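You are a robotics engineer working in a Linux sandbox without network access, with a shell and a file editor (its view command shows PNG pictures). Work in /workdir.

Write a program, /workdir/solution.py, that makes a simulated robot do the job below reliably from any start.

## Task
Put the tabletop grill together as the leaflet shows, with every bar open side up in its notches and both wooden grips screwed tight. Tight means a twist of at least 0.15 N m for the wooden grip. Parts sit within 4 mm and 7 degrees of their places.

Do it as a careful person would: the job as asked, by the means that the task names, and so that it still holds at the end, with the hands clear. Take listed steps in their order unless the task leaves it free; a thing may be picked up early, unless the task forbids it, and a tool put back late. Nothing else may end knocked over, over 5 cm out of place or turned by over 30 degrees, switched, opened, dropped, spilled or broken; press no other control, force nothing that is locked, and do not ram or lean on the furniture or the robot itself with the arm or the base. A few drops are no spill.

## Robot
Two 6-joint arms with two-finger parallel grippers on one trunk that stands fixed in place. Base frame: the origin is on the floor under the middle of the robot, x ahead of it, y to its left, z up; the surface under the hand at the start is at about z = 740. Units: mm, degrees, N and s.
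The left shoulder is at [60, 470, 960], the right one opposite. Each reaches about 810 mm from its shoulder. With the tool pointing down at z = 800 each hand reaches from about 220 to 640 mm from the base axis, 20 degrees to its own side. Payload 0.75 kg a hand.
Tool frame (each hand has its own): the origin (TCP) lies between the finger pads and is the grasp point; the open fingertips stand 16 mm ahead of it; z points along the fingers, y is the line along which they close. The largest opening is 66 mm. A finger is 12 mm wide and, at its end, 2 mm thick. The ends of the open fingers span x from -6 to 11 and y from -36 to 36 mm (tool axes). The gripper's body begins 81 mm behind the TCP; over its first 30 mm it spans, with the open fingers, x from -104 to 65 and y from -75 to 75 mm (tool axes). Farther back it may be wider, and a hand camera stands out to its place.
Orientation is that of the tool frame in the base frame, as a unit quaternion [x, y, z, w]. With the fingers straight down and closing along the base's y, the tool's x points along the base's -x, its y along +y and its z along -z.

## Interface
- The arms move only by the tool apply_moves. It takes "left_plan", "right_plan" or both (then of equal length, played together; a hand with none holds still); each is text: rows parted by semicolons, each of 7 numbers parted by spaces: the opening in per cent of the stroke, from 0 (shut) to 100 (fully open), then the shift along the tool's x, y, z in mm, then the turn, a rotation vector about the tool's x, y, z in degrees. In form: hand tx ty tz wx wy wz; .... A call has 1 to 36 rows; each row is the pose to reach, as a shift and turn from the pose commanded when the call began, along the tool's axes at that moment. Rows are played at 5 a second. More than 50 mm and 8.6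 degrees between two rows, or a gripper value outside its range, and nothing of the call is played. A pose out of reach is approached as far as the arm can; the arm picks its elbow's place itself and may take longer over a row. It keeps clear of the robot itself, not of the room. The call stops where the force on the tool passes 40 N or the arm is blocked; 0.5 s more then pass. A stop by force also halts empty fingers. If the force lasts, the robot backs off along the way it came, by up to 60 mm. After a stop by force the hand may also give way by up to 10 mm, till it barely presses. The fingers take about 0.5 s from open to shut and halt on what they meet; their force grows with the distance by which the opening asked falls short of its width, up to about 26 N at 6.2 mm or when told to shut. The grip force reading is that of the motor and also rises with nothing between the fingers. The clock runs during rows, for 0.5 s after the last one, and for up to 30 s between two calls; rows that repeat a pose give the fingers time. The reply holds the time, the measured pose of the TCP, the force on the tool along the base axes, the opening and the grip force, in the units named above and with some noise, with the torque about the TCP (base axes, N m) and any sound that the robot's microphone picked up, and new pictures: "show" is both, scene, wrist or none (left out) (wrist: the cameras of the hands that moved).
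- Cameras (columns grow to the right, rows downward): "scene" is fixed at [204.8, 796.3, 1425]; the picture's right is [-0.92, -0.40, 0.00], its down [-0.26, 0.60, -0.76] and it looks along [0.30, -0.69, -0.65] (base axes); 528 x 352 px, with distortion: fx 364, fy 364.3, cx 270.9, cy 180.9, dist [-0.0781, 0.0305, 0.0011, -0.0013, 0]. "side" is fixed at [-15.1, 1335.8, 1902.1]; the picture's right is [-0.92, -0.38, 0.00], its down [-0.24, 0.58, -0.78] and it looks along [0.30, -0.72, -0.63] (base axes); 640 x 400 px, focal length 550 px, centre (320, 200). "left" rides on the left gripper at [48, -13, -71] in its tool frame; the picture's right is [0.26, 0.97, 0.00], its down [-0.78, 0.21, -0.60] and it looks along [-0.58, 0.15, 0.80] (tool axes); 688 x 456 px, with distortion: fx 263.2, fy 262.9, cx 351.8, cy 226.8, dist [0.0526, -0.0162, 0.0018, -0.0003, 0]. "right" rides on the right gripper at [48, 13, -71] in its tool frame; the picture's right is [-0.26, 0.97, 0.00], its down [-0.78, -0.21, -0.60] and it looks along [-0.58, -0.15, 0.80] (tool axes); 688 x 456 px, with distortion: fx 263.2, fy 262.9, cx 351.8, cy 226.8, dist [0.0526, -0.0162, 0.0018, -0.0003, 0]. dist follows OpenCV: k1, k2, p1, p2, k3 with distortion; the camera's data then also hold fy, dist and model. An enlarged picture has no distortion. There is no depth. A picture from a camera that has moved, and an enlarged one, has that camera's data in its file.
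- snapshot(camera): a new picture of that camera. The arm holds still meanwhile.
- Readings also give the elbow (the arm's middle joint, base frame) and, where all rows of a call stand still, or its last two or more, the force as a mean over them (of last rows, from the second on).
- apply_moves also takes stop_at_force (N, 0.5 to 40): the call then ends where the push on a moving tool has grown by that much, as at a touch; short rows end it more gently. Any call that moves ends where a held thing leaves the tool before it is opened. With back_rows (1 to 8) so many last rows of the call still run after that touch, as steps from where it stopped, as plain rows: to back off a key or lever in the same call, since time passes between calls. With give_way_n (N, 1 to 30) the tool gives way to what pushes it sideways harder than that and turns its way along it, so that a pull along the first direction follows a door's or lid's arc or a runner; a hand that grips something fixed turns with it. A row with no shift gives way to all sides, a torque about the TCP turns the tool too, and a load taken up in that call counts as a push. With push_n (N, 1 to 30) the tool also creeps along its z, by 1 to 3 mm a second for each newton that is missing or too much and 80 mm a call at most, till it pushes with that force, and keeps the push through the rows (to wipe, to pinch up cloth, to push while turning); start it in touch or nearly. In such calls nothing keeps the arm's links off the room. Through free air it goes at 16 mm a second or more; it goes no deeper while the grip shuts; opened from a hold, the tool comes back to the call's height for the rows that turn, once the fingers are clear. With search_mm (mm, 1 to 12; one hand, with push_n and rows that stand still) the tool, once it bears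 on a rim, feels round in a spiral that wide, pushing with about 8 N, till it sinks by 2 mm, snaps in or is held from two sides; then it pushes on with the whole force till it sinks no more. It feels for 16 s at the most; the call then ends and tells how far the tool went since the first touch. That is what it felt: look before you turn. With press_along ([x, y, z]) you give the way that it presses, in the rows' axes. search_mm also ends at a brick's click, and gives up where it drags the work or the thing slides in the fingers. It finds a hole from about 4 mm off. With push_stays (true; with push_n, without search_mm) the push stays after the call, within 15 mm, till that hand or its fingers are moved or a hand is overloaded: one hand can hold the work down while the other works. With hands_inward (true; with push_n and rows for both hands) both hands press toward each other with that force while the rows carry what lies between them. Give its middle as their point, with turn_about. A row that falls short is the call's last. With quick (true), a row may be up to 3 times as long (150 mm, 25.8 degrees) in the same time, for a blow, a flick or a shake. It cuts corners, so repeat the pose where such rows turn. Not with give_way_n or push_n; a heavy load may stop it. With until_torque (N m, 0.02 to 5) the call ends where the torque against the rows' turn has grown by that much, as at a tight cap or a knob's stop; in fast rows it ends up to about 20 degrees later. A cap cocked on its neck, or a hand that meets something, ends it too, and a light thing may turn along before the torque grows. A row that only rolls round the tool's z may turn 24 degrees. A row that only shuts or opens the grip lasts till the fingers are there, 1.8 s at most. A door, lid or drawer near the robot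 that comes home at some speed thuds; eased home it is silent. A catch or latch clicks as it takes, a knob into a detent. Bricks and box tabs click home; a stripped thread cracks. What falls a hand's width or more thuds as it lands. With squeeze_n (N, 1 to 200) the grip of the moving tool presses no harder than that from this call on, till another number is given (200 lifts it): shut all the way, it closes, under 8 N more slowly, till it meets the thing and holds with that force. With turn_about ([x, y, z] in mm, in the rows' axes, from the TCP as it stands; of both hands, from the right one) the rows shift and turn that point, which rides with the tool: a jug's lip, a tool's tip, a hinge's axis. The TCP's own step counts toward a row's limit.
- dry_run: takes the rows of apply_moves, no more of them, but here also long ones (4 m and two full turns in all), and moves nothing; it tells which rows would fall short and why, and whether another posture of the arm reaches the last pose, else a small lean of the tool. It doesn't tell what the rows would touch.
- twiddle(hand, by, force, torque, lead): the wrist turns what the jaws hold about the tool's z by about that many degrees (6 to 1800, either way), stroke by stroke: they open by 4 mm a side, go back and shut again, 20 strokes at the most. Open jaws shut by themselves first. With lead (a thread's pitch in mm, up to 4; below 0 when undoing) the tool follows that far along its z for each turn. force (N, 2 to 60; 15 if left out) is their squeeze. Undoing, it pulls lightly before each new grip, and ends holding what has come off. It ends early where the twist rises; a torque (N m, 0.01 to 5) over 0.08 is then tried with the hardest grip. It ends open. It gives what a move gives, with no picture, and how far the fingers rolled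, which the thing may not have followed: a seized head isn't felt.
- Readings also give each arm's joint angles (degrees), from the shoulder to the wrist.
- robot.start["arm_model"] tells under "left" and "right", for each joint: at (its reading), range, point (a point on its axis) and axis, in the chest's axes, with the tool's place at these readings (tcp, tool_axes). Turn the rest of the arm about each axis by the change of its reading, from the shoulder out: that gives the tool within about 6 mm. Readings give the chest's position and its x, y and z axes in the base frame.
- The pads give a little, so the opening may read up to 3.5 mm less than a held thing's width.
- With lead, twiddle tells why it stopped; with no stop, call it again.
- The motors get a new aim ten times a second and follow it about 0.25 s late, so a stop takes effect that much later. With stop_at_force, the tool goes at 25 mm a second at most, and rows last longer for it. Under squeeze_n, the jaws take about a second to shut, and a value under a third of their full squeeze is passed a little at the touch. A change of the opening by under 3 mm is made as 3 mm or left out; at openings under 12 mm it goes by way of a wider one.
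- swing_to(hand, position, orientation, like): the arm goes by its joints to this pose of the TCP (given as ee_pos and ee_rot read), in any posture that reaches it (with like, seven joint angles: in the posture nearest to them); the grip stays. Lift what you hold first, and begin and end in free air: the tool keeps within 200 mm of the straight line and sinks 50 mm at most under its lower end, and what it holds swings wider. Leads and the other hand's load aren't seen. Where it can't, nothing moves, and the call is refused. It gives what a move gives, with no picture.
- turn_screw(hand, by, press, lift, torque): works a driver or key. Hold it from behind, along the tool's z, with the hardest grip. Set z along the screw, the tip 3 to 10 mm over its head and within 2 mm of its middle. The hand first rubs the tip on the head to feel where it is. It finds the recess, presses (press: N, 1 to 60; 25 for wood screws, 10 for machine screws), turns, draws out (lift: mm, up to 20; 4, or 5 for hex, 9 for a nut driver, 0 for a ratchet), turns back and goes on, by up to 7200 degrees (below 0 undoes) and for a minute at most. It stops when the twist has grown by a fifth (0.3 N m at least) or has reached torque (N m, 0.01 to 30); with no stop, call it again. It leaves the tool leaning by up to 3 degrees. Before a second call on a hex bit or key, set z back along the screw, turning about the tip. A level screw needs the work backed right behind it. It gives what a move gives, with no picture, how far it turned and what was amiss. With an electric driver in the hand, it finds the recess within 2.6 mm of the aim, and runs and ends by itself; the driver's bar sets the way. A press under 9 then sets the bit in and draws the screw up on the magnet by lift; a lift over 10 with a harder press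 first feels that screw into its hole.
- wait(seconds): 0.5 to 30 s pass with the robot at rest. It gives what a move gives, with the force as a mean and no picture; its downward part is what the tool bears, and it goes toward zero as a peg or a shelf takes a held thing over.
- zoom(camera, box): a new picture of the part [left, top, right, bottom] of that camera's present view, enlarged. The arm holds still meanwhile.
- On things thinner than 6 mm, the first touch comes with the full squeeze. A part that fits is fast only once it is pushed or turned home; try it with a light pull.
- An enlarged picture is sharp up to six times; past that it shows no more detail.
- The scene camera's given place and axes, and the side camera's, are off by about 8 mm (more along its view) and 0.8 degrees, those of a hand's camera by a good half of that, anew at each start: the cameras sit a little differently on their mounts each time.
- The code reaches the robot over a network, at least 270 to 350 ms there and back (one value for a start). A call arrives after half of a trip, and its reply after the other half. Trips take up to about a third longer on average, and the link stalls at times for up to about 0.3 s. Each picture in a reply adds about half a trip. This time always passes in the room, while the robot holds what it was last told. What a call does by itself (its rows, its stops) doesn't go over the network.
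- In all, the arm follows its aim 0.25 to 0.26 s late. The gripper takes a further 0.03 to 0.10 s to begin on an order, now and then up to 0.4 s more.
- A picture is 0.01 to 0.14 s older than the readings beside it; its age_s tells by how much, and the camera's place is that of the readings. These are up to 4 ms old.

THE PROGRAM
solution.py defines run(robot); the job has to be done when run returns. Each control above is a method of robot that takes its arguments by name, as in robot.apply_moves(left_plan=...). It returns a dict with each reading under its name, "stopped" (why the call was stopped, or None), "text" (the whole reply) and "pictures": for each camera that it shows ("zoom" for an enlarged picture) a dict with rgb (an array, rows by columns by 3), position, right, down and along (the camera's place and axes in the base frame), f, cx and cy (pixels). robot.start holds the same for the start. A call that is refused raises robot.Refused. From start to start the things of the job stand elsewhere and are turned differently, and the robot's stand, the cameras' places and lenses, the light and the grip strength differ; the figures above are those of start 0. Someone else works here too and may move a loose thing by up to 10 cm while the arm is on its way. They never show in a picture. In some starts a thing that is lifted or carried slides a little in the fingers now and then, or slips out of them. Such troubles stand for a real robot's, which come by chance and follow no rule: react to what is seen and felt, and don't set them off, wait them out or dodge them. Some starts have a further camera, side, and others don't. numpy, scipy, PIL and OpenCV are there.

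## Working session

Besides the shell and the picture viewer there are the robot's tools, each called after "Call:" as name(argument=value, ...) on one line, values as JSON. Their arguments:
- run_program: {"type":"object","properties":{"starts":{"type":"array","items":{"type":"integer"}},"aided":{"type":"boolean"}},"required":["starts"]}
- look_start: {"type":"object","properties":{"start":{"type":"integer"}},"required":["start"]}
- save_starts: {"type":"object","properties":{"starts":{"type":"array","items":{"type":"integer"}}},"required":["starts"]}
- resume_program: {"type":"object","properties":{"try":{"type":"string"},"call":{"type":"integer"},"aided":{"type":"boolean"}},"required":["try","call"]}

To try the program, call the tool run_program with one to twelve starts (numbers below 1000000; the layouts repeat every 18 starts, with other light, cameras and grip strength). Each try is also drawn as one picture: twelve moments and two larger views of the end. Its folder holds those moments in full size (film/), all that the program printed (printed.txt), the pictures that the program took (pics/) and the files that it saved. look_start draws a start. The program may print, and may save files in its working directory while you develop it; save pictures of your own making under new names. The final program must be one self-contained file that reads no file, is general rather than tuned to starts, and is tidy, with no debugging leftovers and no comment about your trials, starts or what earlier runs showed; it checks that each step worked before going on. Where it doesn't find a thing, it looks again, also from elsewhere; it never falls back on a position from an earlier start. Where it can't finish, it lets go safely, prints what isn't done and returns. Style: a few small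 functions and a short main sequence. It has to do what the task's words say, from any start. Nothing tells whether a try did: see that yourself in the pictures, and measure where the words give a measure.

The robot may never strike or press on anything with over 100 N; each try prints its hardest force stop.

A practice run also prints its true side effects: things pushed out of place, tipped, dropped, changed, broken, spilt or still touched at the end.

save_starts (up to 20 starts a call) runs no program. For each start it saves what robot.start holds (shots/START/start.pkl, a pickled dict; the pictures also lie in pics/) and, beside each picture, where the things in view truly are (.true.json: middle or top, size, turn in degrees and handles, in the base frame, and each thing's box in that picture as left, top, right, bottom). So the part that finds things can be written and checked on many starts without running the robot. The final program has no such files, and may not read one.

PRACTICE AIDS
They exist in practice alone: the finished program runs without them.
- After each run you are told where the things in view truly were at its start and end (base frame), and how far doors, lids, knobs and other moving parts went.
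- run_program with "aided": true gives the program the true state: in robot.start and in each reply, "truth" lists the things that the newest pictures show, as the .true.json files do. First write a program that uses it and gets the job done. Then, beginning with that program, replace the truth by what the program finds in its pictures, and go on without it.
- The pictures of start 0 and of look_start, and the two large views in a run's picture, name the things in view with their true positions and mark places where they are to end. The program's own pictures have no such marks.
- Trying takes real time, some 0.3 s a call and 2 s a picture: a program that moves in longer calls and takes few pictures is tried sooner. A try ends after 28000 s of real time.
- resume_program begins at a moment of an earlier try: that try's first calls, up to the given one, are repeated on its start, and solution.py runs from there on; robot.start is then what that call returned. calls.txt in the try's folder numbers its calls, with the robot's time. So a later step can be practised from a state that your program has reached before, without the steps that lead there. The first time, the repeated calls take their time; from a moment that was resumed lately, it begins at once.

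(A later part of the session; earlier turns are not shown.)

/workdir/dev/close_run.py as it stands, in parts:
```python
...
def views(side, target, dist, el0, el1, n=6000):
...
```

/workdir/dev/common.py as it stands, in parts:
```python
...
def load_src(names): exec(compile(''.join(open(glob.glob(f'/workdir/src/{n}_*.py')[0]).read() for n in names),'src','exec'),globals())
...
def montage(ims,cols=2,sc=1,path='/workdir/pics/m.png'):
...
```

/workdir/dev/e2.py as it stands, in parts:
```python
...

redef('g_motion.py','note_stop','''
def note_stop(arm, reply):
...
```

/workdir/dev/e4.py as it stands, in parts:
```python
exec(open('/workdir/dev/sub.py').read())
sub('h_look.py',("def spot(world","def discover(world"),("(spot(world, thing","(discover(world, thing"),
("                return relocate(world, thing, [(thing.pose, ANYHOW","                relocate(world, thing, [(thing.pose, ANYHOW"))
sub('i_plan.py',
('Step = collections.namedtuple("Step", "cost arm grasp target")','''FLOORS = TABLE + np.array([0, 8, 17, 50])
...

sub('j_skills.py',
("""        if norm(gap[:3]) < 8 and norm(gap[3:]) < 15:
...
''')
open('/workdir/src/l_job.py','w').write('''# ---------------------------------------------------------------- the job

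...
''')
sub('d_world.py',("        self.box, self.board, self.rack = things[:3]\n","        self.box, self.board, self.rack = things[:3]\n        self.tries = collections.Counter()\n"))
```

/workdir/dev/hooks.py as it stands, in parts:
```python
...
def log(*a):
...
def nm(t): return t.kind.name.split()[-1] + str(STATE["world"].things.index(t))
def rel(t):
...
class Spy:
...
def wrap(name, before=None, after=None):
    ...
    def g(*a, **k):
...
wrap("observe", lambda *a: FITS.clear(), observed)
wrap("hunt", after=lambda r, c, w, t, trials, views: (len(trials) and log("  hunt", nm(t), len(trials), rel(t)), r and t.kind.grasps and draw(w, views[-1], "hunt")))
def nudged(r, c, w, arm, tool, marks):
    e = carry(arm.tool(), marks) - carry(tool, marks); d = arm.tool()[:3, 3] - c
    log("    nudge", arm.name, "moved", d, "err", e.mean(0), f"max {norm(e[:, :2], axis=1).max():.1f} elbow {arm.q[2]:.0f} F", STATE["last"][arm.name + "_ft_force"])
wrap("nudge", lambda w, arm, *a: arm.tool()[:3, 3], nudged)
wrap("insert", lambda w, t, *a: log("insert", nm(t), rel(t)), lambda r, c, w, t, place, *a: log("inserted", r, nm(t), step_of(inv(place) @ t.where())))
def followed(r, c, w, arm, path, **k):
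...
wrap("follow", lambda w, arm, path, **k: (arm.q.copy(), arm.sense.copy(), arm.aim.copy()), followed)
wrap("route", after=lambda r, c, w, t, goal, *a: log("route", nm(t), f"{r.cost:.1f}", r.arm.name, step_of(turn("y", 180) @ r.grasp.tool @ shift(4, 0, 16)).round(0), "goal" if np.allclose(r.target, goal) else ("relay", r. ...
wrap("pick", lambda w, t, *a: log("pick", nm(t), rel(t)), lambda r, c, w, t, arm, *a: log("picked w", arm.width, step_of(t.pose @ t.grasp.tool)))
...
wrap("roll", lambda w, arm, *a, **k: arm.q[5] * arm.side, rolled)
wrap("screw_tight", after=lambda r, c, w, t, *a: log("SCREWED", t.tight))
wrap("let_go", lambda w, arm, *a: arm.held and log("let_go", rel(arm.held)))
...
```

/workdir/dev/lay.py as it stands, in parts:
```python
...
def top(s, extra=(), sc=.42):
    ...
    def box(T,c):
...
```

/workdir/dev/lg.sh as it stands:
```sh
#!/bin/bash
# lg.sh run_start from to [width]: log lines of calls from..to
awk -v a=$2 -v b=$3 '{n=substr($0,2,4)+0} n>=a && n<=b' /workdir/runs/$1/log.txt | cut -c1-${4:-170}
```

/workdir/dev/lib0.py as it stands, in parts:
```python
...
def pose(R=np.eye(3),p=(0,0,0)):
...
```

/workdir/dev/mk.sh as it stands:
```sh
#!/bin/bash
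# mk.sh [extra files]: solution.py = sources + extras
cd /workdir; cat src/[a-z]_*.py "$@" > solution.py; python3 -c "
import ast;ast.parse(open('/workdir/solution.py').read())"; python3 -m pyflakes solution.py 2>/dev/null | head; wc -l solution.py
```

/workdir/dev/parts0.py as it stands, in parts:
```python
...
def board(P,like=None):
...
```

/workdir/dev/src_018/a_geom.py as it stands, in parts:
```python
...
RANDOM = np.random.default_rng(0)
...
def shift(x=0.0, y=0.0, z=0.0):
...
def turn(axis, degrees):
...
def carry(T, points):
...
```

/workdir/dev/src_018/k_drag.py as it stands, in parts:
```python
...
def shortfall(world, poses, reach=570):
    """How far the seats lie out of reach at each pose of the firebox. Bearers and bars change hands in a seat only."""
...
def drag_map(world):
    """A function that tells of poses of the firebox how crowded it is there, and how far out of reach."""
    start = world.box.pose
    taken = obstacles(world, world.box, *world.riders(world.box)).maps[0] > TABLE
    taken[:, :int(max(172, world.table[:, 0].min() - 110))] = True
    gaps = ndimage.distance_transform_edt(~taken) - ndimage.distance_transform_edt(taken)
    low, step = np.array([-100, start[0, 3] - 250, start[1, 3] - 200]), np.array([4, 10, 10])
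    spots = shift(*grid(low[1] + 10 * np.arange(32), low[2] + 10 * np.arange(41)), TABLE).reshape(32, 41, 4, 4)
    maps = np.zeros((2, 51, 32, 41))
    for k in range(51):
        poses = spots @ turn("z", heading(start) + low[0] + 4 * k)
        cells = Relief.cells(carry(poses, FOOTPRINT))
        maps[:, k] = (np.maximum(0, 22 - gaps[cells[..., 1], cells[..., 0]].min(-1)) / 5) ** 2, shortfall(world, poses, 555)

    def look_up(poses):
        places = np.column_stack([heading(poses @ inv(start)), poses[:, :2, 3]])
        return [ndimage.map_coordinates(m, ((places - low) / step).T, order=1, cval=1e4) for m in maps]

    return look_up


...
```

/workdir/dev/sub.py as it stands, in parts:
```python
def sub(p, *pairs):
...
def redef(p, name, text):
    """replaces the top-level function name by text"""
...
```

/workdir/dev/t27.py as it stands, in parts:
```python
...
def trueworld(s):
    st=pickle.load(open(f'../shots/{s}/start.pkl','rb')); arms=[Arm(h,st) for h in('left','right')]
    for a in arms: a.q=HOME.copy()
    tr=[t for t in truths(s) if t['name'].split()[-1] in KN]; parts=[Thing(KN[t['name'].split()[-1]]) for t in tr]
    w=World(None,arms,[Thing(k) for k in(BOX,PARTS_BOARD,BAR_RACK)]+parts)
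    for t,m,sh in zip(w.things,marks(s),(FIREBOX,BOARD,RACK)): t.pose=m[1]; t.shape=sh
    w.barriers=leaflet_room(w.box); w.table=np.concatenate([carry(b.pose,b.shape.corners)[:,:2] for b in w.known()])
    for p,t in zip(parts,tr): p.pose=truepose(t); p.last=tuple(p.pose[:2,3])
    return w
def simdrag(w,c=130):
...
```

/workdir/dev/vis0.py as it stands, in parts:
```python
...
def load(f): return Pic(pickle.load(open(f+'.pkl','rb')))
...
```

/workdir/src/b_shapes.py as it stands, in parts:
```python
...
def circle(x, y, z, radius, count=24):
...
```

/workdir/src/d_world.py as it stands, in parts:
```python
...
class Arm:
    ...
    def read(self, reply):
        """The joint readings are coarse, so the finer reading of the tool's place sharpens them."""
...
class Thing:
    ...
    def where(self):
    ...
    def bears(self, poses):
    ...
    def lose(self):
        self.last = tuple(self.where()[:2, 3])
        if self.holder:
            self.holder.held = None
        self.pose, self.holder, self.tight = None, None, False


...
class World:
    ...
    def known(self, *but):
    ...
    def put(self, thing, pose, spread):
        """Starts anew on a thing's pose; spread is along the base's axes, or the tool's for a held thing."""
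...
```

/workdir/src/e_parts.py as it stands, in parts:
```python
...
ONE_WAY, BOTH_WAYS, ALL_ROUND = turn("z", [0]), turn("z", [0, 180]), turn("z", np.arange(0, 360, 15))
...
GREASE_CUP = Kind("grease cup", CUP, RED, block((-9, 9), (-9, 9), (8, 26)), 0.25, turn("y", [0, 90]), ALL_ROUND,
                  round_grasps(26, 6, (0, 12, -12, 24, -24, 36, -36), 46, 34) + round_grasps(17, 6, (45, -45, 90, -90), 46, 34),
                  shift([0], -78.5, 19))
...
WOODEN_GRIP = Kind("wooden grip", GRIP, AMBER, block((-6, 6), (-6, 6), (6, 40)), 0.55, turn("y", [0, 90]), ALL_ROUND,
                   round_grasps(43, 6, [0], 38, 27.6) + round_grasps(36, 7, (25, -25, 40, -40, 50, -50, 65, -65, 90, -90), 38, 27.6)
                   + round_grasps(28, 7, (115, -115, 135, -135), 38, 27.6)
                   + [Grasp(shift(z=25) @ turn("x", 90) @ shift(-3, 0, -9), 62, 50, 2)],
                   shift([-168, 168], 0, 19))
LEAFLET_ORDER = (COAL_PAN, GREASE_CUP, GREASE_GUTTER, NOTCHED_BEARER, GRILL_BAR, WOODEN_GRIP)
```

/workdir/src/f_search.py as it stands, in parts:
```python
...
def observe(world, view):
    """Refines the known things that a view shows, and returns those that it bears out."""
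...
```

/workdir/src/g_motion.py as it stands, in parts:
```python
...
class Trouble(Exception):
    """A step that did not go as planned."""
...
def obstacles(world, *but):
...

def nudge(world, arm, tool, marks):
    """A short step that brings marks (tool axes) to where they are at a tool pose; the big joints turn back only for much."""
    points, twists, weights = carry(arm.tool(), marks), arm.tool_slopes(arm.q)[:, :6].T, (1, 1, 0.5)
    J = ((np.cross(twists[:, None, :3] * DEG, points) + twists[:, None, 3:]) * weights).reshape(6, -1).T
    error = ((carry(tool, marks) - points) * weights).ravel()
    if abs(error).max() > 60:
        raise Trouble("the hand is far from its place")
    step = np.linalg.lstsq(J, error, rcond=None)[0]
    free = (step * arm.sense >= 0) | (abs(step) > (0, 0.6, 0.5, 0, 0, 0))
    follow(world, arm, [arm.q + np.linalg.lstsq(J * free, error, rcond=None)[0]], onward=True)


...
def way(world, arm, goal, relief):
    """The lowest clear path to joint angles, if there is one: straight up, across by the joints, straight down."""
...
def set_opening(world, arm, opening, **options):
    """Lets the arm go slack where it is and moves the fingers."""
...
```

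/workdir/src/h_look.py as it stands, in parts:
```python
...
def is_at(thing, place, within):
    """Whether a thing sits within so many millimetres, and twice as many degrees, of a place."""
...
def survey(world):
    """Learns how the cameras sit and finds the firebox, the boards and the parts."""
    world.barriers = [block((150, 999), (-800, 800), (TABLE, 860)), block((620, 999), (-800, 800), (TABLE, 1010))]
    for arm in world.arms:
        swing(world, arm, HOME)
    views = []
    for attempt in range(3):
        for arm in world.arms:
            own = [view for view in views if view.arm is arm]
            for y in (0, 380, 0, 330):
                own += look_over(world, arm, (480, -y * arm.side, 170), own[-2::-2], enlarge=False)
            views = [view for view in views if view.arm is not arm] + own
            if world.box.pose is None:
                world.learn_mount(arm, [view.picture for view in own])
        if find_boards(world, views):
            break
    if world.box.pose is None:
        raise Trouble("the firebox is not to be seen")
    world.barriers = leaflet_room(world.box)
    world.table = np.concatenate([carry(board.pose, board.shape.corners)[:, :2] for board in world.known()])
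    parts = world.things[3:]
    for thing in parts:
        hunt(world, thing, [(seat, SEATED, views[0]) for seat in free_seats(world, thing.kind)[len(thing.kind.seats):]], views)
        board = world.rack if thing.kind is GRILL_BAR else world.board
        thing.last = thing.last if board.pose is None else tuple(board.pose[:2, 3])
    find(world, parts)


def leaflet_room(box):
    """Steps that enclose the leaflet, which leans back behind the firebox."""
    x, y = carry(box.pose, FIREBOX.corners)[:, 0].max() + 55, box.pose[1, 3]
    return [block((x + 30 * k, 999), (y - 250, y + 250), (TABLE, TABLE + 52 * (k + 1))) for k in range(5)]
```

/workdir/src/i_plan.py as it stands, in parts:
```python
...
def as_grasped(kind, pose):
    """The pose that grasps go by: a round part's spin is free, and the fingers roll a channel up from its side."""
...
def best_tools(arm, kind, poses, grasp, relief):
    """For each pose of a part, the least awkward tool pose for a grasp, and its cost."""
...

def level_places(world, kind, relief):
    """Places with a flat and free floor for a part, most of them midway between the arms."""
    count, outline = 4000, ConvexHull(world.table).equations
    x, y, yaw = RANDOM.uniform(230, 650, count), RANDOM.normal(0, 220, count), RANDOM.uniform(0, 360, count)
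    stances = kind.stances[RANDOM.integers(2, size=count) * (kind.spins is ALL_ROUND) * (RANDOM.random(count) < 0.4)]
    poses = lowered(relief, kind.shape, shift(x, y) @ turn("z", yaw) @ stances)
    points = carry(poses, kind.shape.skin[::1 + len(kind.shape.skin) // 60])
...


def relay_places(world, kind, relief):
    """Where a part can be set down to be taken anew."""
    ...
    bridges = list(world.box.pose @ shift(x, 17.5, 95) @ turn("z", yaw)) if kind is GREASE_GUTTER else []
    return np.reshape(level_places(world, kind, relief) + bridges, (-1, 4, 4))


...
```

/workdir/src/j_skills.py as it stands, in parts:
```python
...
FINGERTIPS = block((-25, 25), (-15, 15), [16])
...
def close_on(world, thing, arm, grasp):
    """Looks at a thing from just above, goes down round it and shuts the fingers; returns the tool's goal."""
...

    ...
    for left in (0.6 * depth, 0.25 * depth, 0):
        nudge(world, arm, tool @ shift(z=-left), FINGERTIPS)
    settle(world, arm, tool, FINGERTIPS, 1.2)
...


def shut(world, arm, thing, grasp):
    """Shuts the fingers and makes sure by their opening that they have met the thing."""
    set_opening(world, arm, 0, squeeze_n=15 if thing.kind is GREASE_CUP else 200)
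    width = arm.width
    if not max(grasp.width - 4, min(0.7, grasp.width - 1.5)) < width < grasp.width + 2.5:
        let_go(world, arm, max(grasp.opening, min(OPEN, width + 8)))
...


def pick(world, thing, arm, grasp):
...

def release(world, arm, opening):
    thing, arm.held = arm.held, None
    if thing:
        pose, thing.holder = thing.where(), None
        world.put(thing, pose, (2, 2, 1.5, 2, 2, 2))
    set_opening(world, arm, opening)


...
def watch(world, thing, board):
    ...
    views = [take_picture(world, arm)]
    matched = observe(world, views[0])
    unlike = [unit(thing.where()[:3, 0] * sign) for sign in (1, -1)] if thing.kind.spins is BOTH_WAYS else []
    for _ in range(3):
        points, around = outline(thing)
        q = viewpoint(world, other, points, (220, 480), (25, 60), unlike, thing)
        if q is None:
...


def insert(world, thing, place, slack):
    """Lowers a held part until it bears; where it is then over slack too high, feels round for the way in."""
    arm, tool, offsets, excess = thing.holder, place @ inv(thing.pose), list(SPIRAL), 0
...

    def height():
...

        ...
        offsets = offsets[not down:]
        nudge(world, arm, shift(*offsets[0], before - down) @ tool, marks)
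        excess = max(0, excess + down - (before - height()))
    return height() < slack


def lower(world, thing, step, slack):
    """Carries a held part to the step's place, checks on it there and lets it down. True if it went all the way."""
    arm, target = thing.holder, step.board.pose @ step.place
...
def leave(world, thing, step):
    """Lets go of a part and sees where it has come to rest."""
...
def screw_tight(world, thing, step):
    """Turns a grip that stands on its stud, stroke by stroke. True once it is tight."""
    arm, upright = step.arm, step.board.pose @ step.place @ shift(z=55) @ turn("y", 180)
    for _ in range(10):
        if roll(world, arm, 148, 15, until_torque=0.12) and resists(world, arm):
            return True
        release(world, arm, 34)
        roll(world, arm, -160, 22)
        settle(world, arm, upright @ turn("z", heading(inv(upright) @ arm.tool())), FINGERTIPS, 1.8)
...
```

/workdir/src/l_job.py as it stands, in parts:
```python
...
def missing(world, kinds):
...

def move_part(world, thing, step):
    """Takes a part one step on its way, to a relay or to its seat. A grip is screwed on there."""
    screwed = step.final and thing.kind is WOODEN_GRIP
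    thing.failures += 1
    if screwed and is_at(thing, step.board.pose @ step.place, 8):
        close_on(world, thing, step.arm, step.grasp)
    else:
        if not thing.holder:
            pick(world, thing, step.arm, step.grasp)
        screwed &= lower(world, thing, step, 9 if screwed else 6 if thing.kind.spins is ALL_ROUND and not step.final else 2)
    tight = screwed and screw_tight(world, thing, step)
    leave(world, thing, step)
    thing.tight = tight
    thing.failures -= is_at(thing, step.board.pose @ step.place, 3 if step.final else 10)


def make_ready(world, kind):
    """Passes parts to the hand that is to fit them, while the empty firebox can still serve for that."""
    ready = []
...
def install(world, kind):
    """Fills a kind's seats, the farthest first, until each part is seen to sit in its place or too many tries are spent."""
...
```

```bash
cd /workdir; dev/lg.sh 018_start19 240 265 190; echo; dev/lg.sh 018_start30 198 227 190
```

```text
[ 240   442]     nudge right moved [0.5  1.5  0.86] err [-0.2  -0.1   0.22] max 0.4 elbow 73 F [-1.3, -2.8, -8.9]
[ 241   443]     nudge right moved [ 1.51  2.61 -1.63] err [1.68 2.87 2.84] max 3.4 elbow 73 F [11.6, 14.4, -4.0]
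[ 242   445]     nudge right moved [-1.41 -2.79 -0.43] err [ 0.02 -0.11  4.08] max 0.2 elbow 74 F [9.3, 13.5, -5.9]
[ 243   446]     nudge right moved [1.27 0.9  2.54] err [ 0.35 -0.55  2.54] max 0.7 elbow 73 F [-10.4, -13.2, -4.0]
[ 244   447]     nudge right moved [-0.59  1.39  0.01] err [1.27 0.84 0.01] max 1.6 elbow 72 F [-9.4, -13.5, -3.6]
[ 245   448]     nudge right moved [-1.94 -0.88 -0.53] err [-0.36  1.22 -0.52] max 1.7 elbow 72 F [-6.9, -9.3, -2.2]
[ 246   449]     nudge right moved [ 0.19 -2.6   0.47] err [-1.06 -0.32  0.5 ] max 1.4 elbow 72 F [-11.2, -13.0, -3.8]
[ 247   450]     nudge right moved [ 2.46 -0.27 -0.53] err [-0.13 -0.46 -0.55] max 0.7 elbow 72 F [-9.3, -11.8, -1.2]
[ 248   451]     nudge right moved [2.54 4.07 0.07] err [2.22 2.57 0.04] max 3.8 elbow 72 F [0.4, 0.1, -0.2]
[ 249   452]     nudge right moved [-0.7  -0.7  -0.27] err [ 0.66 -0.17 -0.26] max 1.1 elbow 72 F [-1.7, -1.2, -2.1]
[ 250   453]     nudge right moved [-3.05  2.26  0.03] err [-0.55  1.01  0.03] max 1.5 elbow 72 F [2.3, 1.9, -1.4]
[ 251   454]     nudge right moved [-2.41 -2.9  -0.28] err [-1.34 -1.87 -0.24] max 2.5 elbow 72 F [-6.7, -8.4, -3.3]
[ 252   455]     nudge right moved [-1.19 -1.48 -2.99] err [-0.96 -1.54 -3.02] max 2.2 elbow 74 F [11.5, 15.4, -5.1]
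[ 253   456]     nudge right moved [-0.05  1.59 -3.4 ] err [-0.48  0.22  1.08] max 0.9 elbow 75 F [11.5, 13.2, -4.4]
[ 254   457]     nudge right moved [-0.72 -2.18 -0.19] err [-1.32  0.08 -0.19] max 1.6 elbow 75 F [4.7, 9.3, -7.6]
[ 255   458]     nudge right moved [ 0.22 -0.71  0.62] err [-2.39  0.83  0.63] max 2.6 elbow 75 F [1.4, 5.3, -5.6]
[ 256   460]     nudge right moved [ 5.98 -3.67  0.94] err [ 1.8  -2.52  0.95] max 3.6 elbow 75 F [3.4, 7.6, -5.2]
[ 257   461]     nudge right moved [2.44 4.22 1.59] err [2.22 0.9  1.57] max 2.5 elbow 73 F [-11.1, -13.3, -2.0]
[ 258   462]     nudge right moved [-2.2   2.19 -1.39] err [-0.99  0.96 -1.37] max 1.9 elbow 72 F [-9.4, -13.8, -3.4]
[ 258   462] inserted False bearer7 [ 0.1   0.08  0.34  1.06 -1.96 20.06]
[ 258   462] let_go c=[368.9 -61.8 850.6] yaw=87.4 tilt=0.1 seat1 [ 0.1   0.08  0.34  1.06 -1.96 20.06]
[ 260   465]     move right 6 err [0.31 0.66 3.25] 0.64 dq [-0.02 -0.5   0.24  0.09 -0.37  0.02] F [-1.4, -3.2, -6.9] w 17.5
[ 261   467]     move right 3 err [-0.28  0.15  2.21] 0.53 dq [ 0.12 -0.43  0.32 -0.23 -0.32 -0.05] F [-1.6, -2.0, -7.0] w 66.1
[ 265   470]   see 263 right f275 firebox0:365/0.71/0.4 rack2:181/0.89/0.4 pan3:327/0.87/0.2 cup4:35/0.86/0.0 gutter5:247/0.85/0.3 bearer6:161/0.93/0.1 bar8:456/0.87/0.1 bar9:367/0.77/0.2 ba
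[ 265   470]   see 265 left f557 firebox0:501/0.69/0.3 board1:69/0.92/0.2 pan3:405/0.59/0.1 cup4:114/0.88/0.2 gutter5:367/0.82/0.1 bearer6:241/0.91/0.1
[ 265   470]   hunt bearer7 2 c=[367.2 -62.8 830.9] yaw=-92.9 tilt=0.7 seat1 [-0.74  0.04 -0.02 -0.06  0.11  0.34]
[ 265   470] relocated bearer7 c=[367.2 -62.8 830.9] yaw=-92.9 tilt=0.7 seat1 [-0.74  0.04 -0.02 -0.06  0.11  0.34]
[ 265   470] PUT bearer7 c=[367.2 -62.8 830.9] yaw=-92.9 tilt=0.7 seat1 [-0.74  0.04 -0.02 -0.06  0.11  0.34]
[ 265   470] route bar8 14.1 left [ 0. -8.  0.  0.  0. -8.] ('relay', array([421.,  25., 840.]), np.float64(1.0))
[ 265   470] route bar9 15.1 left [ 0.  8.  0.  0.  0. -8.] ('relay', array([420.,  -5., 840.]), np.float64(1.0))
[ 265   470] route bar10 21.0 left [ 0. -8.  0.  0.  7. -9.] ('relay', array([420.,  -5., 840.]), np.float64(1.0))
[ 265   470] route bar11 13.1 left [ 0.  8.  0.  0.  0. -8.] ('relay', array([420.,  -5., 840.]), np.float64(1.0))
[ 265   470] route bar12 13.1 left [ 0.  8.  0.  0.  0. -8.] ('relay', array([420.,  -5., 840.]), np.float64(1.0))
[ 265   470] route bar13 21.7 left [ 0. -0.  0.  0. -7. -9.] ('relay', array([421.,  25., 840.]), np.float64(1.0))
[ 265   470] route bar14 16.6 left [ 0.  8.  0.  0.  0. -8.] ('relay', array([420.,  -5., 840.]), np.float64(1.0))
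[ 265   470] pick bar11 c=[374.  307.3 759.5] yaw=171.0 tilt=0.5

[ 198   382]     move right 18 err [-0.24 -1.1  -0.9 ] 0.21 dq [ 0.02 -0.06  0.21 -0.15  0.06  0.09] F [-2.6, -10.8, 1.3] w 66.1
[ 200   384]   see 200 right f858 firebox0:258/0.82/0.7 rack2:35/0.49/0.0 pan3:89/0.96/0.5 cup4:77/0.46/1.1 bar12:117/0.58/0.4
[ 200   384]     held cup4 [-0.09  0.39  0.    1.69 -0.07  3.41] c=[354.7 191.3 786.6] yaw=-58.3 tilt=0.9 seat0 [-0.3   0.84 -0.04 -1.48 -0.62 10.55] sd [0.59 0.7  0.76 0.46 0.34 0.6 ]
[ 200   384] insert cup4 c=[354.7 191.3 786.6] yaw=-58.3 tilt=0.9 seat0 [-0.3   0.84 -0.04 -1.48 -0.62 10.55]
[ 201   385]     nudge left moved [1.43 0.12 0.03] err [0.47 1.11 0.02] max 1.3 elbow 115 F [0.4, -0.4, 2.8]
[ 202   386]     nudge left moved [-0.37 -0.73 -0.5 ] err [ 0.06  0.15 -0.48] max 0.2 elbow 115 F [1.3, -2.8, 2.9]
[ 203   387]     nudge left moved [-0.29 -0.98 -1.65] err [ 0.13 -1.38  2.82] max 1.5 elbow 116 F [0.0, -1.9, 4.5]
[ 204   388]     nudge left moved [-0.91  0.93 -4.82] err [-1.   -0.26 -0.31] max 1.1 elbow 116 F [-0.2, 0.3, 5.2]
[ 205   389]     nudge left moved [ 1.14 -0.56 -0.33] err [ 0.27 -0.97  4.16] max 1.1 elbow 116 F [-3.6, 2.7, 14.1]
[ 206   390]     nudge left moved [-0.02  1.34 -0.14] err [-0.26 -0.47 -0.12] max 0.6 elbow 116 F [2.7, -5.7, -0.4]
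[ 207   391]     nudge left moved [ 0.24  0.46 -0.04] err [ 1.25 -0.25 -0.05] max 1.3 elbow 116 F [5.8, -6.3, -1.2]
[ 208   393]     nudge left moved [-0.2   0.09  0.  ] err [1.72 1.11 0.  ] max 2.2 elbow 116 F [6.0, -5.0, -1.8]
[ 209   394]     nudge left moved [-1.08 -1.67 -0.17] err [ 0.1   0.8  -0.17] max 1.1 elbow 116 F [6.2, -2.5, 1.7]
[ 210   395]     nudge left moved [ 0.28  0.33 -0.09] err [-0.98  0.93 -0.1 ] max 1.6 elbow 116 F [5.1, -2.2, 3.5]
[ 211   396]     nudge left moved [ 0.22  0.05 -0.03] err [-1.42 -0.33 -0.03] max 1.5 elbow 116 F [4.9, -4.8, 2.2]
[ 212   397]     nudge left moved [0.35 0.8  0.03] err [-1.97 -1.69  0.02] max 2.6 elbow 116 F [2.7, -4.9, -1.2]
[ 213   398]     nudge left moved [0.32 1.08 0.15] err [-0.03 -1.74  0.16] max 1.8 elbow 116 F [-0.4, -4.8, -2.8]
[ 214   399]     nudge left moved [-0.89  0.55 -0.23] err [ 1.13 -0.37 -0.22] max 1.4 elbow 116 F [1.5, -5.9, -4.3]
[ 215   400]     nudge left moved [-1.05  0.19  0.36] err [1.2  1.41 0.36] max 2.0 elbow 116 F [2.8, -2.7, -4.2]
[ 216   401]     nudge left moved [ 0.32 -1.55  0.31] err [1.78 1.87 0.3 ] max 2.8 elbow 116 F [6.2, -4.2, -1.7]
[ 217   402]     nudge left moved [-0.33 -0.68 -0.15] err [ 0.36  2.96 -0.14] max 3.0 elbow 116 F [2.7, 1.9, 1.3]
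[ 218   403]     nudge left moved [ 1.83 -2.   -0.14] err [-0.47  1.46 -0.12] max 1.9 elbow 115 F [-12.5, 16.4, 12.5]
[ 219   404]     nudge left moved [ 3.35 -3.31  0.81] err [ 1.26 -3.36  0.79] max 3.9 elbow 114 F [-10.5, 12.9, 12.2]
[ 220   405]     nudge left moved [ 0.35 -0.26  0.17] err [ 0.68 -5.2   0.19] max 5.4 elbow 114 F [-5.7, 5.2, 3.7]
[ 220   405] inserted False cup4 [-0.2   0.19 -0.3   6.36  0.4   4.1 ]
[ 220   405] let_go c=[359.6 185.3 780.1] yaw=-58.6 tilt=0.3 seat0 [-0.2   0.19 -0.3   6.36  0.4   4.1 ]
[ 222   408]     move left 6 err [-1.16  2.09 -0.55] 0.37 dq [-0.06 -0.16  0.36 -0.2   0.03  0.33] F [6.5, -7.3, -4.8] w 45.8
[ 223   410]     move left 4 err [1.65 0.63 0.47] 0.33 dq [-0.19  0.04 -0.16 -0.1   0.05  0.2 ] F [0.6, -1.4, -7.5] w 65.8
[ 227   413]   see 225 left f275 firebox0:569/0.62/0.4 board1:64/0.66/0.1 rack2:42/0.69/0.5 pan3:277/0.56/0.3 gutter5:37/0.78/0.2 bearer6:86/0.78/0.2 bearer7:106/0.68/0.2 bar12:68/0.69/0.4 g
[ 227   413]   see 227 right f870 firebox0:355/0.78/0.2 rack2:81/0.67/0.1 pan3:96/0.94/0.2 bar12:197/0.66/0.3 bar13:47/0.79/0.4
[ 227   413]   hunt cup4 2 c=[355.8 191.  776.2] yaw=-148.3 tilt=0.3 seat0 [-0.23  0.09  0.01 -0.17 -0.61  0.18]
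[ 227   413] relocated cup4 c=[355.8 191.  776.2] yaw=-148.3 tilt=0.3 seat0 [-0.23  0.09  0.01 -0.17 -0.61  0.18]
[ 227   413] PUT cup4 c=[355.8 191.  776.2] yaw=-148.3 tilt=0.3 seat0 [-0.23  0.09  0.01 -0.17 -0.61  0.18]
[ 227   413] route gutter5 11.9 right [  0.  16.   0.   0. -10.  -6.] ('relay', array([355.,  77., 835.]), np.float64(1.0))
[ 227   413] pick gutter5 c=[ 401.5 -229.2  756.5] yaw=-178.9 tilt=0.3
```

```bash
cd /workdir; cat > dev/e5.py <<'EOF'
exec(open('/workdir/dev/sub.py').read())
sub('g_motion.py',
('''def nudge(world, arm, tool, marks):
    """A short step that brings marks (tool axes) to where they are at a tool pose; the big joints turn back only for much."""''',
'''def nudge(world, arm, tool, marks, least=0.55):
    """A short step that brings marks (tool axes) to where they are at a tool pose.
    Shoulder and elbow have much play, so they turn back only for more than least degrees."""'''),
("(abs(step) > (0, 0.6, 0.5, 0, 0, 0))","(abs(step) > (0, least, least, 0, 0, 0))"))
sub('d_world.py',("""        self.last = tuple(self.where()[:2, 3])
""","""        if self.pose is not None:
            self.last = tuple(self.where()[:2, 3])
"""))
sub('j_skills.py',
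("nudge(world, arm, tool @ shift(z=-left), FINGERTIPS)","nudge(world, arm, tool @ shift(z=-left), FINGERTIPS, 0.3)"),
('''def shut(world, arm, thing, grasp):
    """Shuts the fingers and makes sure by their opening that they have met the thing."""
''','''def holds(arm, grasp):
    """Whether the opening suits the grasp; the pads give a little."""
    return max(grasp.width - 4, min(0.7, grasp.width - 1.5)) < arm.width < grasp.width + 2.5


def shut(world, arm, thing, grasp):
'''),
("    if not max(grasp.width - 4, min(0.7, grasp.width - 1.5)) < width < grasp.width + 2.5:","    if not holds(arm, grasp):"),
('''def release(world, arm, opening):
    thing, arm.held = arm.held, None
''','''def set_down(world, arm):
    """From here on a held part counts as standing where it is."""
    thing, arm.held = arm.held, None
'''),
("""        world.put(thing, pose, (2, 2, 1.5, 2, 2, 2))
    set_opening(world, arm, opening)
""","""        world.put(thing, pose, (2, 2, 1.5, 2, 2, 2))
"""),
("""    release(world, arm, opening)
    start""","""    set_down(world, arm)
    set_opening(world, arm, opening)
    start"""),
("""    for _ in range(10):
        if roll""","""    set_down(world, arm)
    for _ in range(10):
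        if roll"""),
("        release(world, arm, 34)\n","        set_opening(world, arm, 34)\n"),
("""    matched = observe(world, views[0])
""","""    matched = observe(world, views[0])
    if thing not in matched and not holds(arm, thing.grasp):
        thing.lose()
        raise Trouble(f"the {thing.kind.name} has slipped out")
"""),
('''"""Lowers a held part until it bears; where it is then over slack too high, feels round for the way in."""''',
 '''"""Lowers a held part until it bears; while it is over slack too high, feels round for the way in. Returns its height."""'''),
("shift(*offsets[0], before - down) @ tool, marks)","shift(*offsets[0], before - down) @ tool, marks, 0.2 if down else 0.55)"),
("    return height() < slack\n","    return height()\n"),
("checks on it there and lets it down. True if it went all the way.","checks on it there and lets it down. Returns how high it stays."))
redef('l_job.py','move_part','''
def move_part(world, thing, step):
    """Takes a part one step on its way, to a relay or to its seat. A grip is screwed on there."""
    screwed, again = step.final and thing.kind is WOODEN_GRIP, bool(thing.holder)
    thing.failures += 1
    if screwed and is_at(thing, step.board.pose @ step.place, 8):
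        close_on(world, thing, step.arm, step.grasp)
    else:
        if not again:
            pick(world, thing, step.arm, step.grasp)
        slack = 9 if screwed else 4.5 if thing.kind.spins is ALL_ROUND else 2.2
        if lower(world, thing, step, slack) > slack + 5 * again:
            raise Trouble(f"the {thing.kind.name} does not go in")
    tight = screwed and screw_tight(world, thing, step)
    leave(world, thing, step)
    thing.tight = tight
    thing.failures -= is_at(thing, step.board.pose @ step.place, 3 if step.final else 10)
''')
sub('dev/hooks.py',
('wrap("hunt", after=lambda r, c, w, t, trials, views: (','wrap("hunt", after=lambda r, c, w, t, trials, views, **k: ('),
('def nudged(r, c, w, arm, tool, marks):','def nudged(r, c, w, arm, tool, marks, *a):'),
('''"goal" if np.allclose(r.target, goal) else ("relay", r.target[:3, 3].round(), r.target[2, 2].round(1))))''','''"goal" if r.final else f"relay {(r.board.pose @ r.place)[:3, 3].round()} {r.place[2, 2]:.1f}"))'''),
('log("SCREWED", t.tight))','log("SCREWED", r))\nwrap("verify", lambda w, t, g, *a: log("VERIFY", nm(t), g[:3, 3], g[2, 2].round(2)), lambda r, c, w, t, *a: log("verified", r, rel(t)))\nwrap("inspect", lambda w: log("INSPECT"))\nwrap("put_back", lambda w, t: log("PUT_BACK", nm(t)))'),
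('log("inserted", r, nm(t)','log("inserted", round(r, 1), nm(t)'))
EOF
python3 dev/e5.py; dev/mk.sh dev/hooks.py
cat > dev/t28.py <<'EOF'
# offline: the whole plan with ideal moves
exec(open('t27.py').read().split("if __name__=='__main__':\n    ims")[0]); load_src('l')
O=[]; SPOTS=[]
def move_part(w,t,st):
    t.pose=st.board.pose@st.place; t.tight=st.final and t.kind is WOODEN_GRIP
    O.append(f"{st.cost:.0f}{st.arm.name[0]}"+('' if st.final else '*'))
    if not st.final: SPOTS.append(t.pose[:3,3])
import builtins
def print(*a,**k): O.append('!')
ims=[]
for s in map(int,sys.argv[2:]):
    w=trueworld(s); t0=time.time(); P,o=simdrag(w); O[:]=[f'drags {len(P)} short {shortfall(w,w.box.pose):.0f}']; SPOTS.clear()
    for kind in (WOODEN_GRIP,GREASE_CUP): O.append('|'); make_ready(w,kind)
    for kind in LEAFLET_ORDER:
        O.append('|'+kind.name.split()[-1]); install(w,kind)
    builtins.print(s,' '.join(O),missing(w,LEAFLET_ORDER),round(time.time()-t0),flush=True)
    im=top(s,[(w.box.pose,(255,0,0))]); ims.append(im)
    for p in SPOTS: cv2.circle(im,(int((620-p[1])*.42),int((860-p[0])*.42)),5,(200,0,200),2)
montage(ims,3,.75,f'/workdir/pics/{sys.argv[1]}.png')
EOF
cd dev; (python3 t28.py a 0 1 2 3 4 5 6 7 8 > /tmp/a.txt 2>&1 & python3 t28.py b 9 10 11 12 13 14 15 16 17 > /tmp/b.txt 2>&1; wait); cat /tmp/a.txt /tmp/b.txt
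```

```text
1923 solution.py
0 drags 4 short 0 | 20r* 11l* | 21r* 11l* |pan 3r |cup 1l |gutter 5r |bearer 6r 4r |bar 2l 1l 3l 3l 3l 3l 4l |grip 1l 2r [] 44
1 drags 0 short 0 | 10r* | |pan 1r |cup 1r |gutter 1r |bearer 2r 2r |bar 14l* 1r 17l* 3r 14l* 3r 13l 9l 4l 2l |grip 1l 1r [] 57
2 drags 1 short 0 | 22r* 12l* 15r* | |pan 2r |cup 1r |gutter 2r |bearer 7r 2r |bar 13l 9l 4l 3l 3l 3l 2l |grip 1l 1r [] 46
3 drags 3 short 0 | 21r* 10l* 16r* | |pan 5r |cup 3r |gutter 3r |bearer 12r 6r |bar 2l 3l 3l 2l 3l 5l 2l |grip 1l 1r [] 37
4 drags 2 short 0 | 10r* 15r* | |pan 3r |cup 1r |gutter 1r |bearer 14r* 3l 2r |bar 12l* 1r 13l* 2r 2l 3l 2l 3l 2l |grip 1l 1r [] 54
5 drags 1 short 0 | 15r* | 15r* |pan 4r |cup 4l |gutter 3r |bearer 8r 6r |bar 2l 2l 3l 3l 2l 5l 2l |grip 2l 1r [] 39
6 drags 4 short 0 | 10r* | |pan 1r |cup 1r |gutter 1r |bearer 14r* 3l 2r |bar 12l* 1r 13l* 2r 13l* 2r 8l 3l 3l 2l |grip 1l 1r [] 60
7 drags 3 short 0 | 16r* | 12r* |pan 4r |cup 2l |gutter 9r |bearer 8r 6r |bar 2l 3l 3l 5l 2l 5l 2l |grip 1l 1r [] 42
8 drags 1 short 0 | 21r* 10l* 15r* | |pan 5r |cup 4r |gutter 2r |bearer 11r 6r |bar 5l 4l 2l 3l 2l 5l 2l |grip 1l 1r [] 43
9 drags 0 short 0 | 22r* 12l* | |pan 1r |cup 1r |gutter 1r |bearer 5r 2r |bar 14l* 3r 15l 10l 5l 3l 2l 17l |grip 1l 1r [] 55
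10 drags 2 short 0 | 21r* 10l* ! ! ! 30r* ! ! ! | |pan 5r |cup 3r |gutter 3r |bearer 10r 5r |bar 3l 3l 2l 3l 2l 5l 2l |grip 14l* 1l 12l* 1r [] 54
11 drags 0 short 0 | 10r* | |pan 2r |cup 1r |gutter 1r |bearer 6r 2r |bar 7l 6l 4l 3l 2l 3l 2l |grip 1l 1r [] 41
12 drags 3 short 0 | 12r* | 12r* |pan 4r |cup 2l |gutter 10r |bearer 9r 6r |bar 2l 3l 3l 3l 3l 3l 2l |grip 2l 1r [] 40
13 drags 0 short 0 | 10r* 25r* 14r* | |pan 1r |cup 1r |gutter 1r |bearer 2r 2r |bar 13l* 1r 15l* 3r 15l* 3r 13l 6l 8l 2l |grip 1l 1r [] 73
14 drags 3 short 13 | 15r* | 15r* |pan 1r |cup 3l |gutter 11r* 2l |bearer 2r 2r |bar 11l* 1r 12l* 2r 11l* 2r 13l* 2r 10l 4l 2l |grip 1r 13r* 1r [] 59
15 drags 1 short 0 | 21r* 11l* ! 36r* 24l* 10r* | |pan 1r |cup 1r |gutter 2r |bearer 5r 2r |bar 13l* 3r 15l 10l 5l 3l 5l 2l |grip 1l 1r [] 69
16 drags 0 short 0 | 10r* 14r* | |pan 2r |cup 1r |gutter 2r |bearer 8r 2r |bar 13l 9l 5l 4l 3l 5l 2l |grip 1l 1r [] 47
17 drags 2 short 0 | 15r* 14r* | 13r* |pan 4r |cup 3l |gutter 3r |bearer 8r 6r |bar 2l 3l 3l 3l 3l 3l 2l |grip 2l 1r [] 43
```

```bash
cd /workdir/dev; cat > t36.py <<'EOF'
exec(open('t27.py').read().split("if __name__=='__main__':\n    ims")[0]); load_src('l')
np.set_printoptions(precision=1,suppress=True,linewidth=200)
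ims=[]
for s in map(int,sys.argv[1:]):
    w=trueworld(s); P,o=simdrag(w); kind=WOODEN_GRIP
    t=[t for t in w.things if t.kind is kind and t.pose[2,2]<.5][0]; relief=obstacles(w,t)
    ways=[(a,g) for a in w.arms for g in kind.grasps]
    print(s,t.pose[:3,3],t.pose[:3,2])
    print('begin',np.array([best_tools(a,kind,as_grasped(kind,t.pose)[None],g,relief)[1][0] for a,g in ways]).reshape(2,-1))
    pl=relay_places(w,kind,relief); up=pl[:,2,2]>.9; inb=w.box.bears(pl)
    C=np.array([best_tools(a,kind,pl,g,relief)[1] for a,g in ways])
    for name,m in (('up out',up&~inb),('up in',up&inb),('ly out',~up&~inb),('ly in',~up&inb)):
        print(name,m.sum(),(C[:,m]<99).sum(1).reshape(2,-1).tolist())
    im=top(s,[(w.box.pose,(255,0,0))]); ims.append(im)
    for p,u in zip(pl[:,:3,3],up): cv2.circle(im,(int((620-p[1])*.42),int((860-p[0])*.42)),2,(200,0,200) if u else (0,150,0),-1)
montage(ims,2,1.3)
EOF
python3 t36.py 10 15 3 13
```

```text
10 [ 691.7 -365.7  762. ] [-0.7  0.7  0. ]
begin [[inf inf inf inf inf inf inf inf inf inf inf inf inf inf inf inf]
 [inf inf inf inf inf inf inf inf inf 2.6 2.8 inf inf inf inf 4.5]]
up out 135 [[17, 51, 50, 54, 71, 45, 66, 0, 0, 0, 0, 0, 0, 0, 0, 0], [0, 22, 21, 41, 41, 16, 42, 0, 0, 0, 0, 0, 0, 0, 0, 0]]
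up in 52 [[32, 35, 35, 35, 35, 35, 36, 0, 0, 0, 0, 0, 0, 0, 0, 0], [20, 33, 32, 39, 39, 35, 37, 0, 0, 0, 0, 0, 0, 0, 0, 0]]
ly out 30 [[0, 0, 0, 0, 0, 0, 0, 0, 0, 4, 3, 2, 1, 0, 3, 8], [0, 0, 0, 0, 0, 1, 0, 0, 0, 0, 0, 0, 0, 0, 0, 0]]
ly in 3 [[0, 0, 0, 1, 1, 0, 1, 1, 1, 2, 2, 2, 2, 0, 0, 3], [0, 0, 0, 0, 0, 0, 0, 0, 0, 0, 0, 1, 0, 0, 1, 0]]
15 [ 600.6 -478.5  759. ] [-1.   0.1 -0.1]
begin [[inf inf inf inf inf inf inf inf inf inf inf inf inf inf inf inf]
 [inf inf inf inf inf inf inf inf inf 2.  3.6 3.  inf inf inf 1.7]]
up out 92 [[6, 14, 14, 18, 18, 17, 19, 0, 0, 0, 0, 0, 0, 0, 0, 0], [21, 40, 40, 42, 41, 16, 27, 0, 0, 0, 0, 0, 0, 0, 0, 0]]
up in 118 [[46, 87, 86, 86, 87, 84, 85, 0, 0, 0, 0, 0, 0, 0, 0, 0], [57, 88, 88, 88, 88, 85, 86, 0, 0, 0, 0, 0, 0, 0, 0, 0]]
ly out 9 [[0, 0, 0, 1, 0, 1, 1, 1, 1, 0, 0, 0, 0, 1, 1, 0], [0, 0, 0, 0, 0, 0, 0, 0, 0, 2, 2, 1, 1, 0, 0, 2]]
ly in 1 [[0, 0, 0, 0, 0, 0, 0, 0, 0, 0, 0, 1, 0, 0, 0, 1], [0, 0, 0, 0, 0, 0, 0, 1, 1, 1, 1, 0, 0, 0, 0, 1]]
3 [ 748.5 -280.8  754. ] [-1.   0.2  0. ]
begin [[inf inf inf inf inf inf inf inf inf inf inf inf inf inf inf inf]
 [inf inf inf inf inf 3.9 inf inf inf inf inf inf inf inf inf inf]]
up out 122 [[20, 49, 49, 57, 61, 30, 59, 0, 0, 0, 0, 0, 0, 0, 0, 0], [6, 25, 24, 42, 40, 19, 40, 0, 0, 0, 0, 0, 0, 0, 0, 0]]
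up in 61 [[31, 44, 44, 46, 45, 47, 45, 0, 0, 0, 0, 0, 0, 0, 0, 0], [20, 38, 36, 49, 49, 47, 50, 0, 0, 0, 0, 0, 0, 0, 0, 0]]
ly out 34 [[0, 0, 0, 0, 0, 1, 0, 3, 2, 2, 2, 4, 5, 0, 2, 8], [0, 0, 0, 0, 0, 0, 0, 1, 1, 1, 1, 2, 2, 0, 2, 2]]
ly in 3 [[0, 0, 0, 0, 0, 0, 0, 0, 0, 2, 2, 2, 2, 0, 1, 2], [0, 0, 0, 0, 0, 0, 1, 1, 1, 0, 0, 0, 0, 0, 0, 1]]
13 [ 535.9 -424.4  762. ] [-0.8  0.7  0. ]
begin [[inf inf inf inf inf inf inf inf inf inf inf inf inf inf inf inf]
 [inf inf inf inf inf inf inf 2.2 2.2 1.4 1.7 inf inf inf inf 1.4]]
up out 103 [[46, 74, 74, 85, 86, 90, 90, 0, 0, 0, 0, 0, 0, 0, 0, 0], [99, 103, 103, 102, 102, 101, 103, 0, 0, 0, 0, 0, 0, 0, 0, 0]]
up in 95 [[28, 60, 59, 73, 73, 68, 71, 0, 0, 0, 0, 0, 0, 0, 0, 0], [64, 80, 80, 81, 81, 78, 79, 0, 0, 0, 0, 0, 0, 0, 0, 0]]
ly out 11 [[0, 0, 0, 1, 0, 4, 3, 6, 2, 2, 2, 1, 1, 1, 1, 3], [0, 0, 0, 6, 0, 7, 7, 8, 8, 8, 10, 5, 8, 2, 2, 10]]
ly in 11 [[0, 0, 0, 1, 1, 1, 1, 2, 2, 0, 0, 2, 2, 2, 2, 6], [0, 0, 0, 1, 0, 3, 3, 4, 4, 7, 7, 4, 4, 0, 2, 6]]
```

View /workdir/pics/m.png

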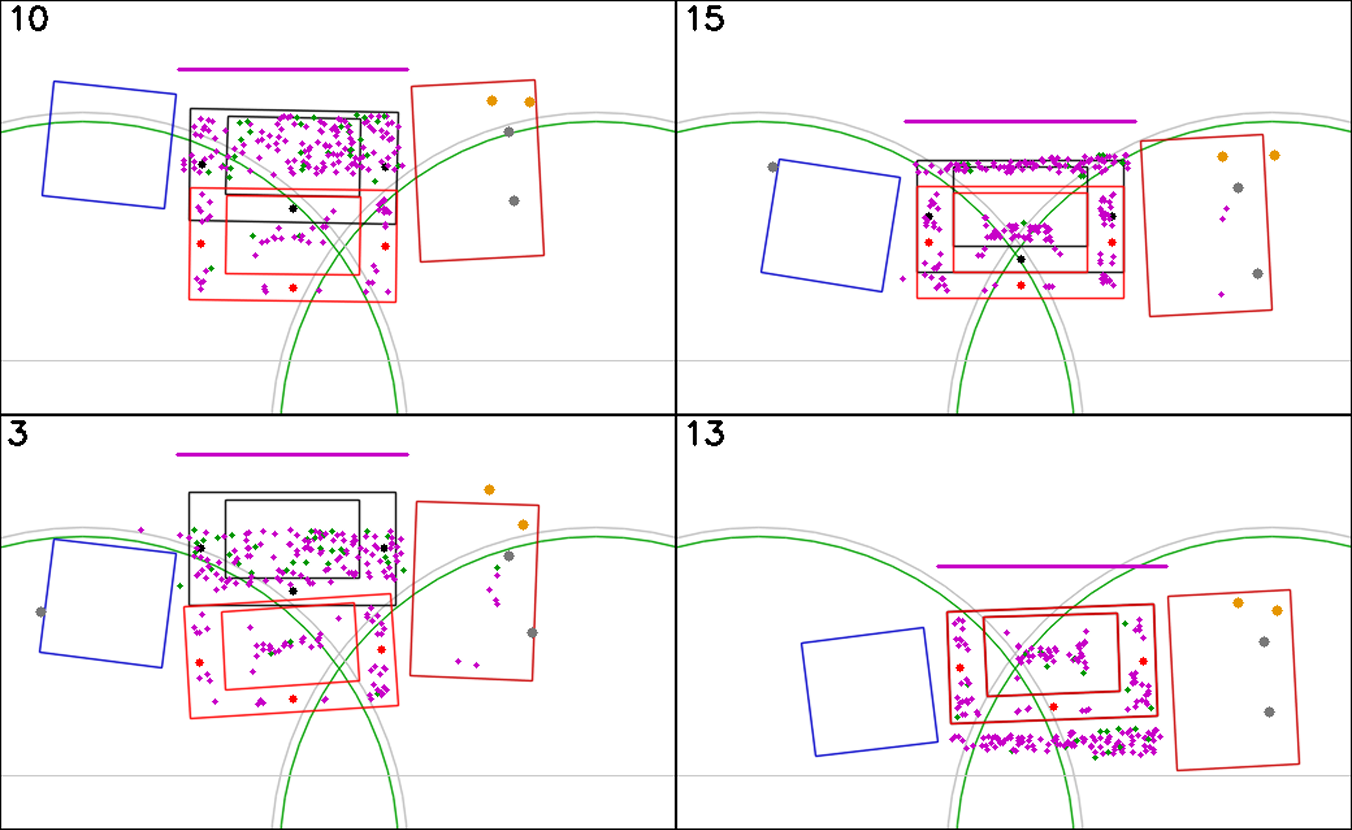

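```bash
cd /workdir; cat > dev/e6.py <<'EOF'
exec(open('/workdir/dev/sub.py').read())
sub('i_plan.py',
("def level_places(world, kind, relief):","def level_places(world, kind, stance, relief):"),
("""    stances = kind.stances[RANDOM.integers(2, size=count) * (kind.spins is ALL_ROUND) * (RANDOM.random(count) < 0.4)]
""",""),
('turn("z", yaw) @ stances)','turn("z", yaw) @ stance)'),
("[:220])","[:160])"),
("""    return np.reshape(level_places(world, kind, relief) + bridges, (-1, 4, 4))""",
"""    stances = kind.stances if kind.spins is ALL_ROUND else ONE_WAY
    return np.reshape(sum((level_places(world, kind, stance, relief) for stance in stances), bridges), (-1, 4, 4))"""))
sub('h_look.py',("""    world.table = np.concatenate([carry(board.pose, board.shape.corners)[:, :2] for board in world.known()])
""","""    world.table = table_top(world)
"""),
('''def leaflet_room(box):''','''def table_top(world):
    """Points that are surely on the table: under the boards and a little nearer, but clear of the robot's stand."""
    corners = np.concatenate([carry(board.pose, board.shape.corners)[:, :2] for board in world.known()])
    return np.concatenate([corners, np.maximum(corners - (110, 0), (172, -np.inf))])


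def leaflet_room(box):'''))
sub('k_drag.py',("int(max(172, world.table[:, 0].min() - 110))","int(world.table[:, 0].min())"))
sub('dev/t27.py',("w.table=np.concatenate([carry(b.pose,b.shape.corners)[:,:2] for b in w.known()])","w.table=table_top(w)"))
EOF
python3 dev/e6.py; cd dev; (python3 t28.py a 0 3 5 7 8 10 14 > /tmp/a.txt 2>&1 & python3 t28.py b 2 10 13 15 16 17 > /tmp/b.txt 2>&1; wait); cat /tmp/a.txt /tmp/b.txt
```

```text
0 drags 4 short 0 | 11r* | 12r* |pan 3r |cup 2l |gutter 5r |bearer 6r 4r |bar 2l 1l 3l 3l 3l 3l 4l |grip 2l 2r [] 46
3 drags 3 short 0 | 21r* 10l* 16r* | |pan 5r |cup 3r |gutter 3r |bearer 12r 6r |bar 2l 3l 3l 2l 3l 5l 2l |grip 1l 1r [] 46
5 drags 1 short 0 | 15r* | 13r* |pan 4r |cup 2l |gutter 3r |bearer 8r 6r |bar 2l 2l 3l 3l 2l 5l 2l |grip 2l 1r [] 45
7 drags 3 short 0 | 10r* 15r* | 11r* |pan 4r |cup 1l |gutter 8r |bearer 8r 6r |bar 2l 3l 3l 5l 2l 5l 2l |grip 1l 1r [] 53
8 drags 1 short 0 | 10r* 15r* | |pan 5r |cup 4r |gutter 2r |bearer 11r 6r |bar 5l 4l 2l 3l 2l 5l 2l |grip 1l 1r [] 48
10 drags 2 short 0 | 21r* 10l* 26r* 14r* | |pan 5r |cup 3r |gutter 3r |bearer 10r 5r |bar 3l 3l 2l 3l 2l 5l 2l |grip 1l 1r [] 47
14 drags 3 short 13 | 15r* | 15r* |pan 1r |cup 5l |gutter 11r* 2l |bearer 2r 2r |bar 11l* 1r 12l* 2r 11l* 2r 13l* 2r 10l 4l 2l |grip 1r 1l [] 61
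2 drags 1 short 0 | 10r* 15r* | |pan 2r |cup 1r |gutter 2r |bearer 7r 2r |bar 13l 9l 4l 3l 3l 3l 2l |grip 1l 1r [] 54
10 drags 2 short 0 | 21r* 10l* 26r* 14r* | |pan 5r |cup 3r |gutter 3r |bearer 10r 5r |bar 3l 3l 2l 3l 2l 5l 2l |grip 1l 1r [] 48
13 drags 0 short 0 | 10r* 25r* 14r* | |pan 1r |cup 1r |gutter 1r |bearer 2r 2r |bar 13l* 1r 15l* 3r 15l* 3r 13l 6l 8l 2l |grip 1l 1r [] 88
15 drags 1 short 0 | 10r* 25r* 14r* | |pan 1r |cup 1r |gutter 1r |bearer 5r 2r |bar 13l* 3r 15l 10l 5l 3l 5l 2l |grip 1l 1r [] 68
16 drags 0 short 0 | 10r* 14r* | |pan 2r |cup 1r |gutter 1r |bearer 8r 2r |bar 13l 9l 5l 4l 3l 5l 2l |grip 1l 1r [] 57
17 drags 2 short 0 | 11r* 14r* | 12r* |pan 4r |cup 2l |gutter 3r |bearer 8r 6r |bar 2l 3l 3l 3l 3l 3l 2l |grip 2l 1r [] 48
```

```bash
cd /workdir; dev/mk.sh dev/hooks.py; python3 -c "
import json,glob
print({t['name'] for f in glob.glob('shots/3/pics/*.true.json') for t in json.load(open(f))['things']})"; cp -r src dev/src_019
```

```text
1929 solution.py
{'grease cup', 'grill bar board', 'grill firebox', 'grease gutter', 'coal pan', 'grill bar', 'notched bearer', 'wooden grip'}
```

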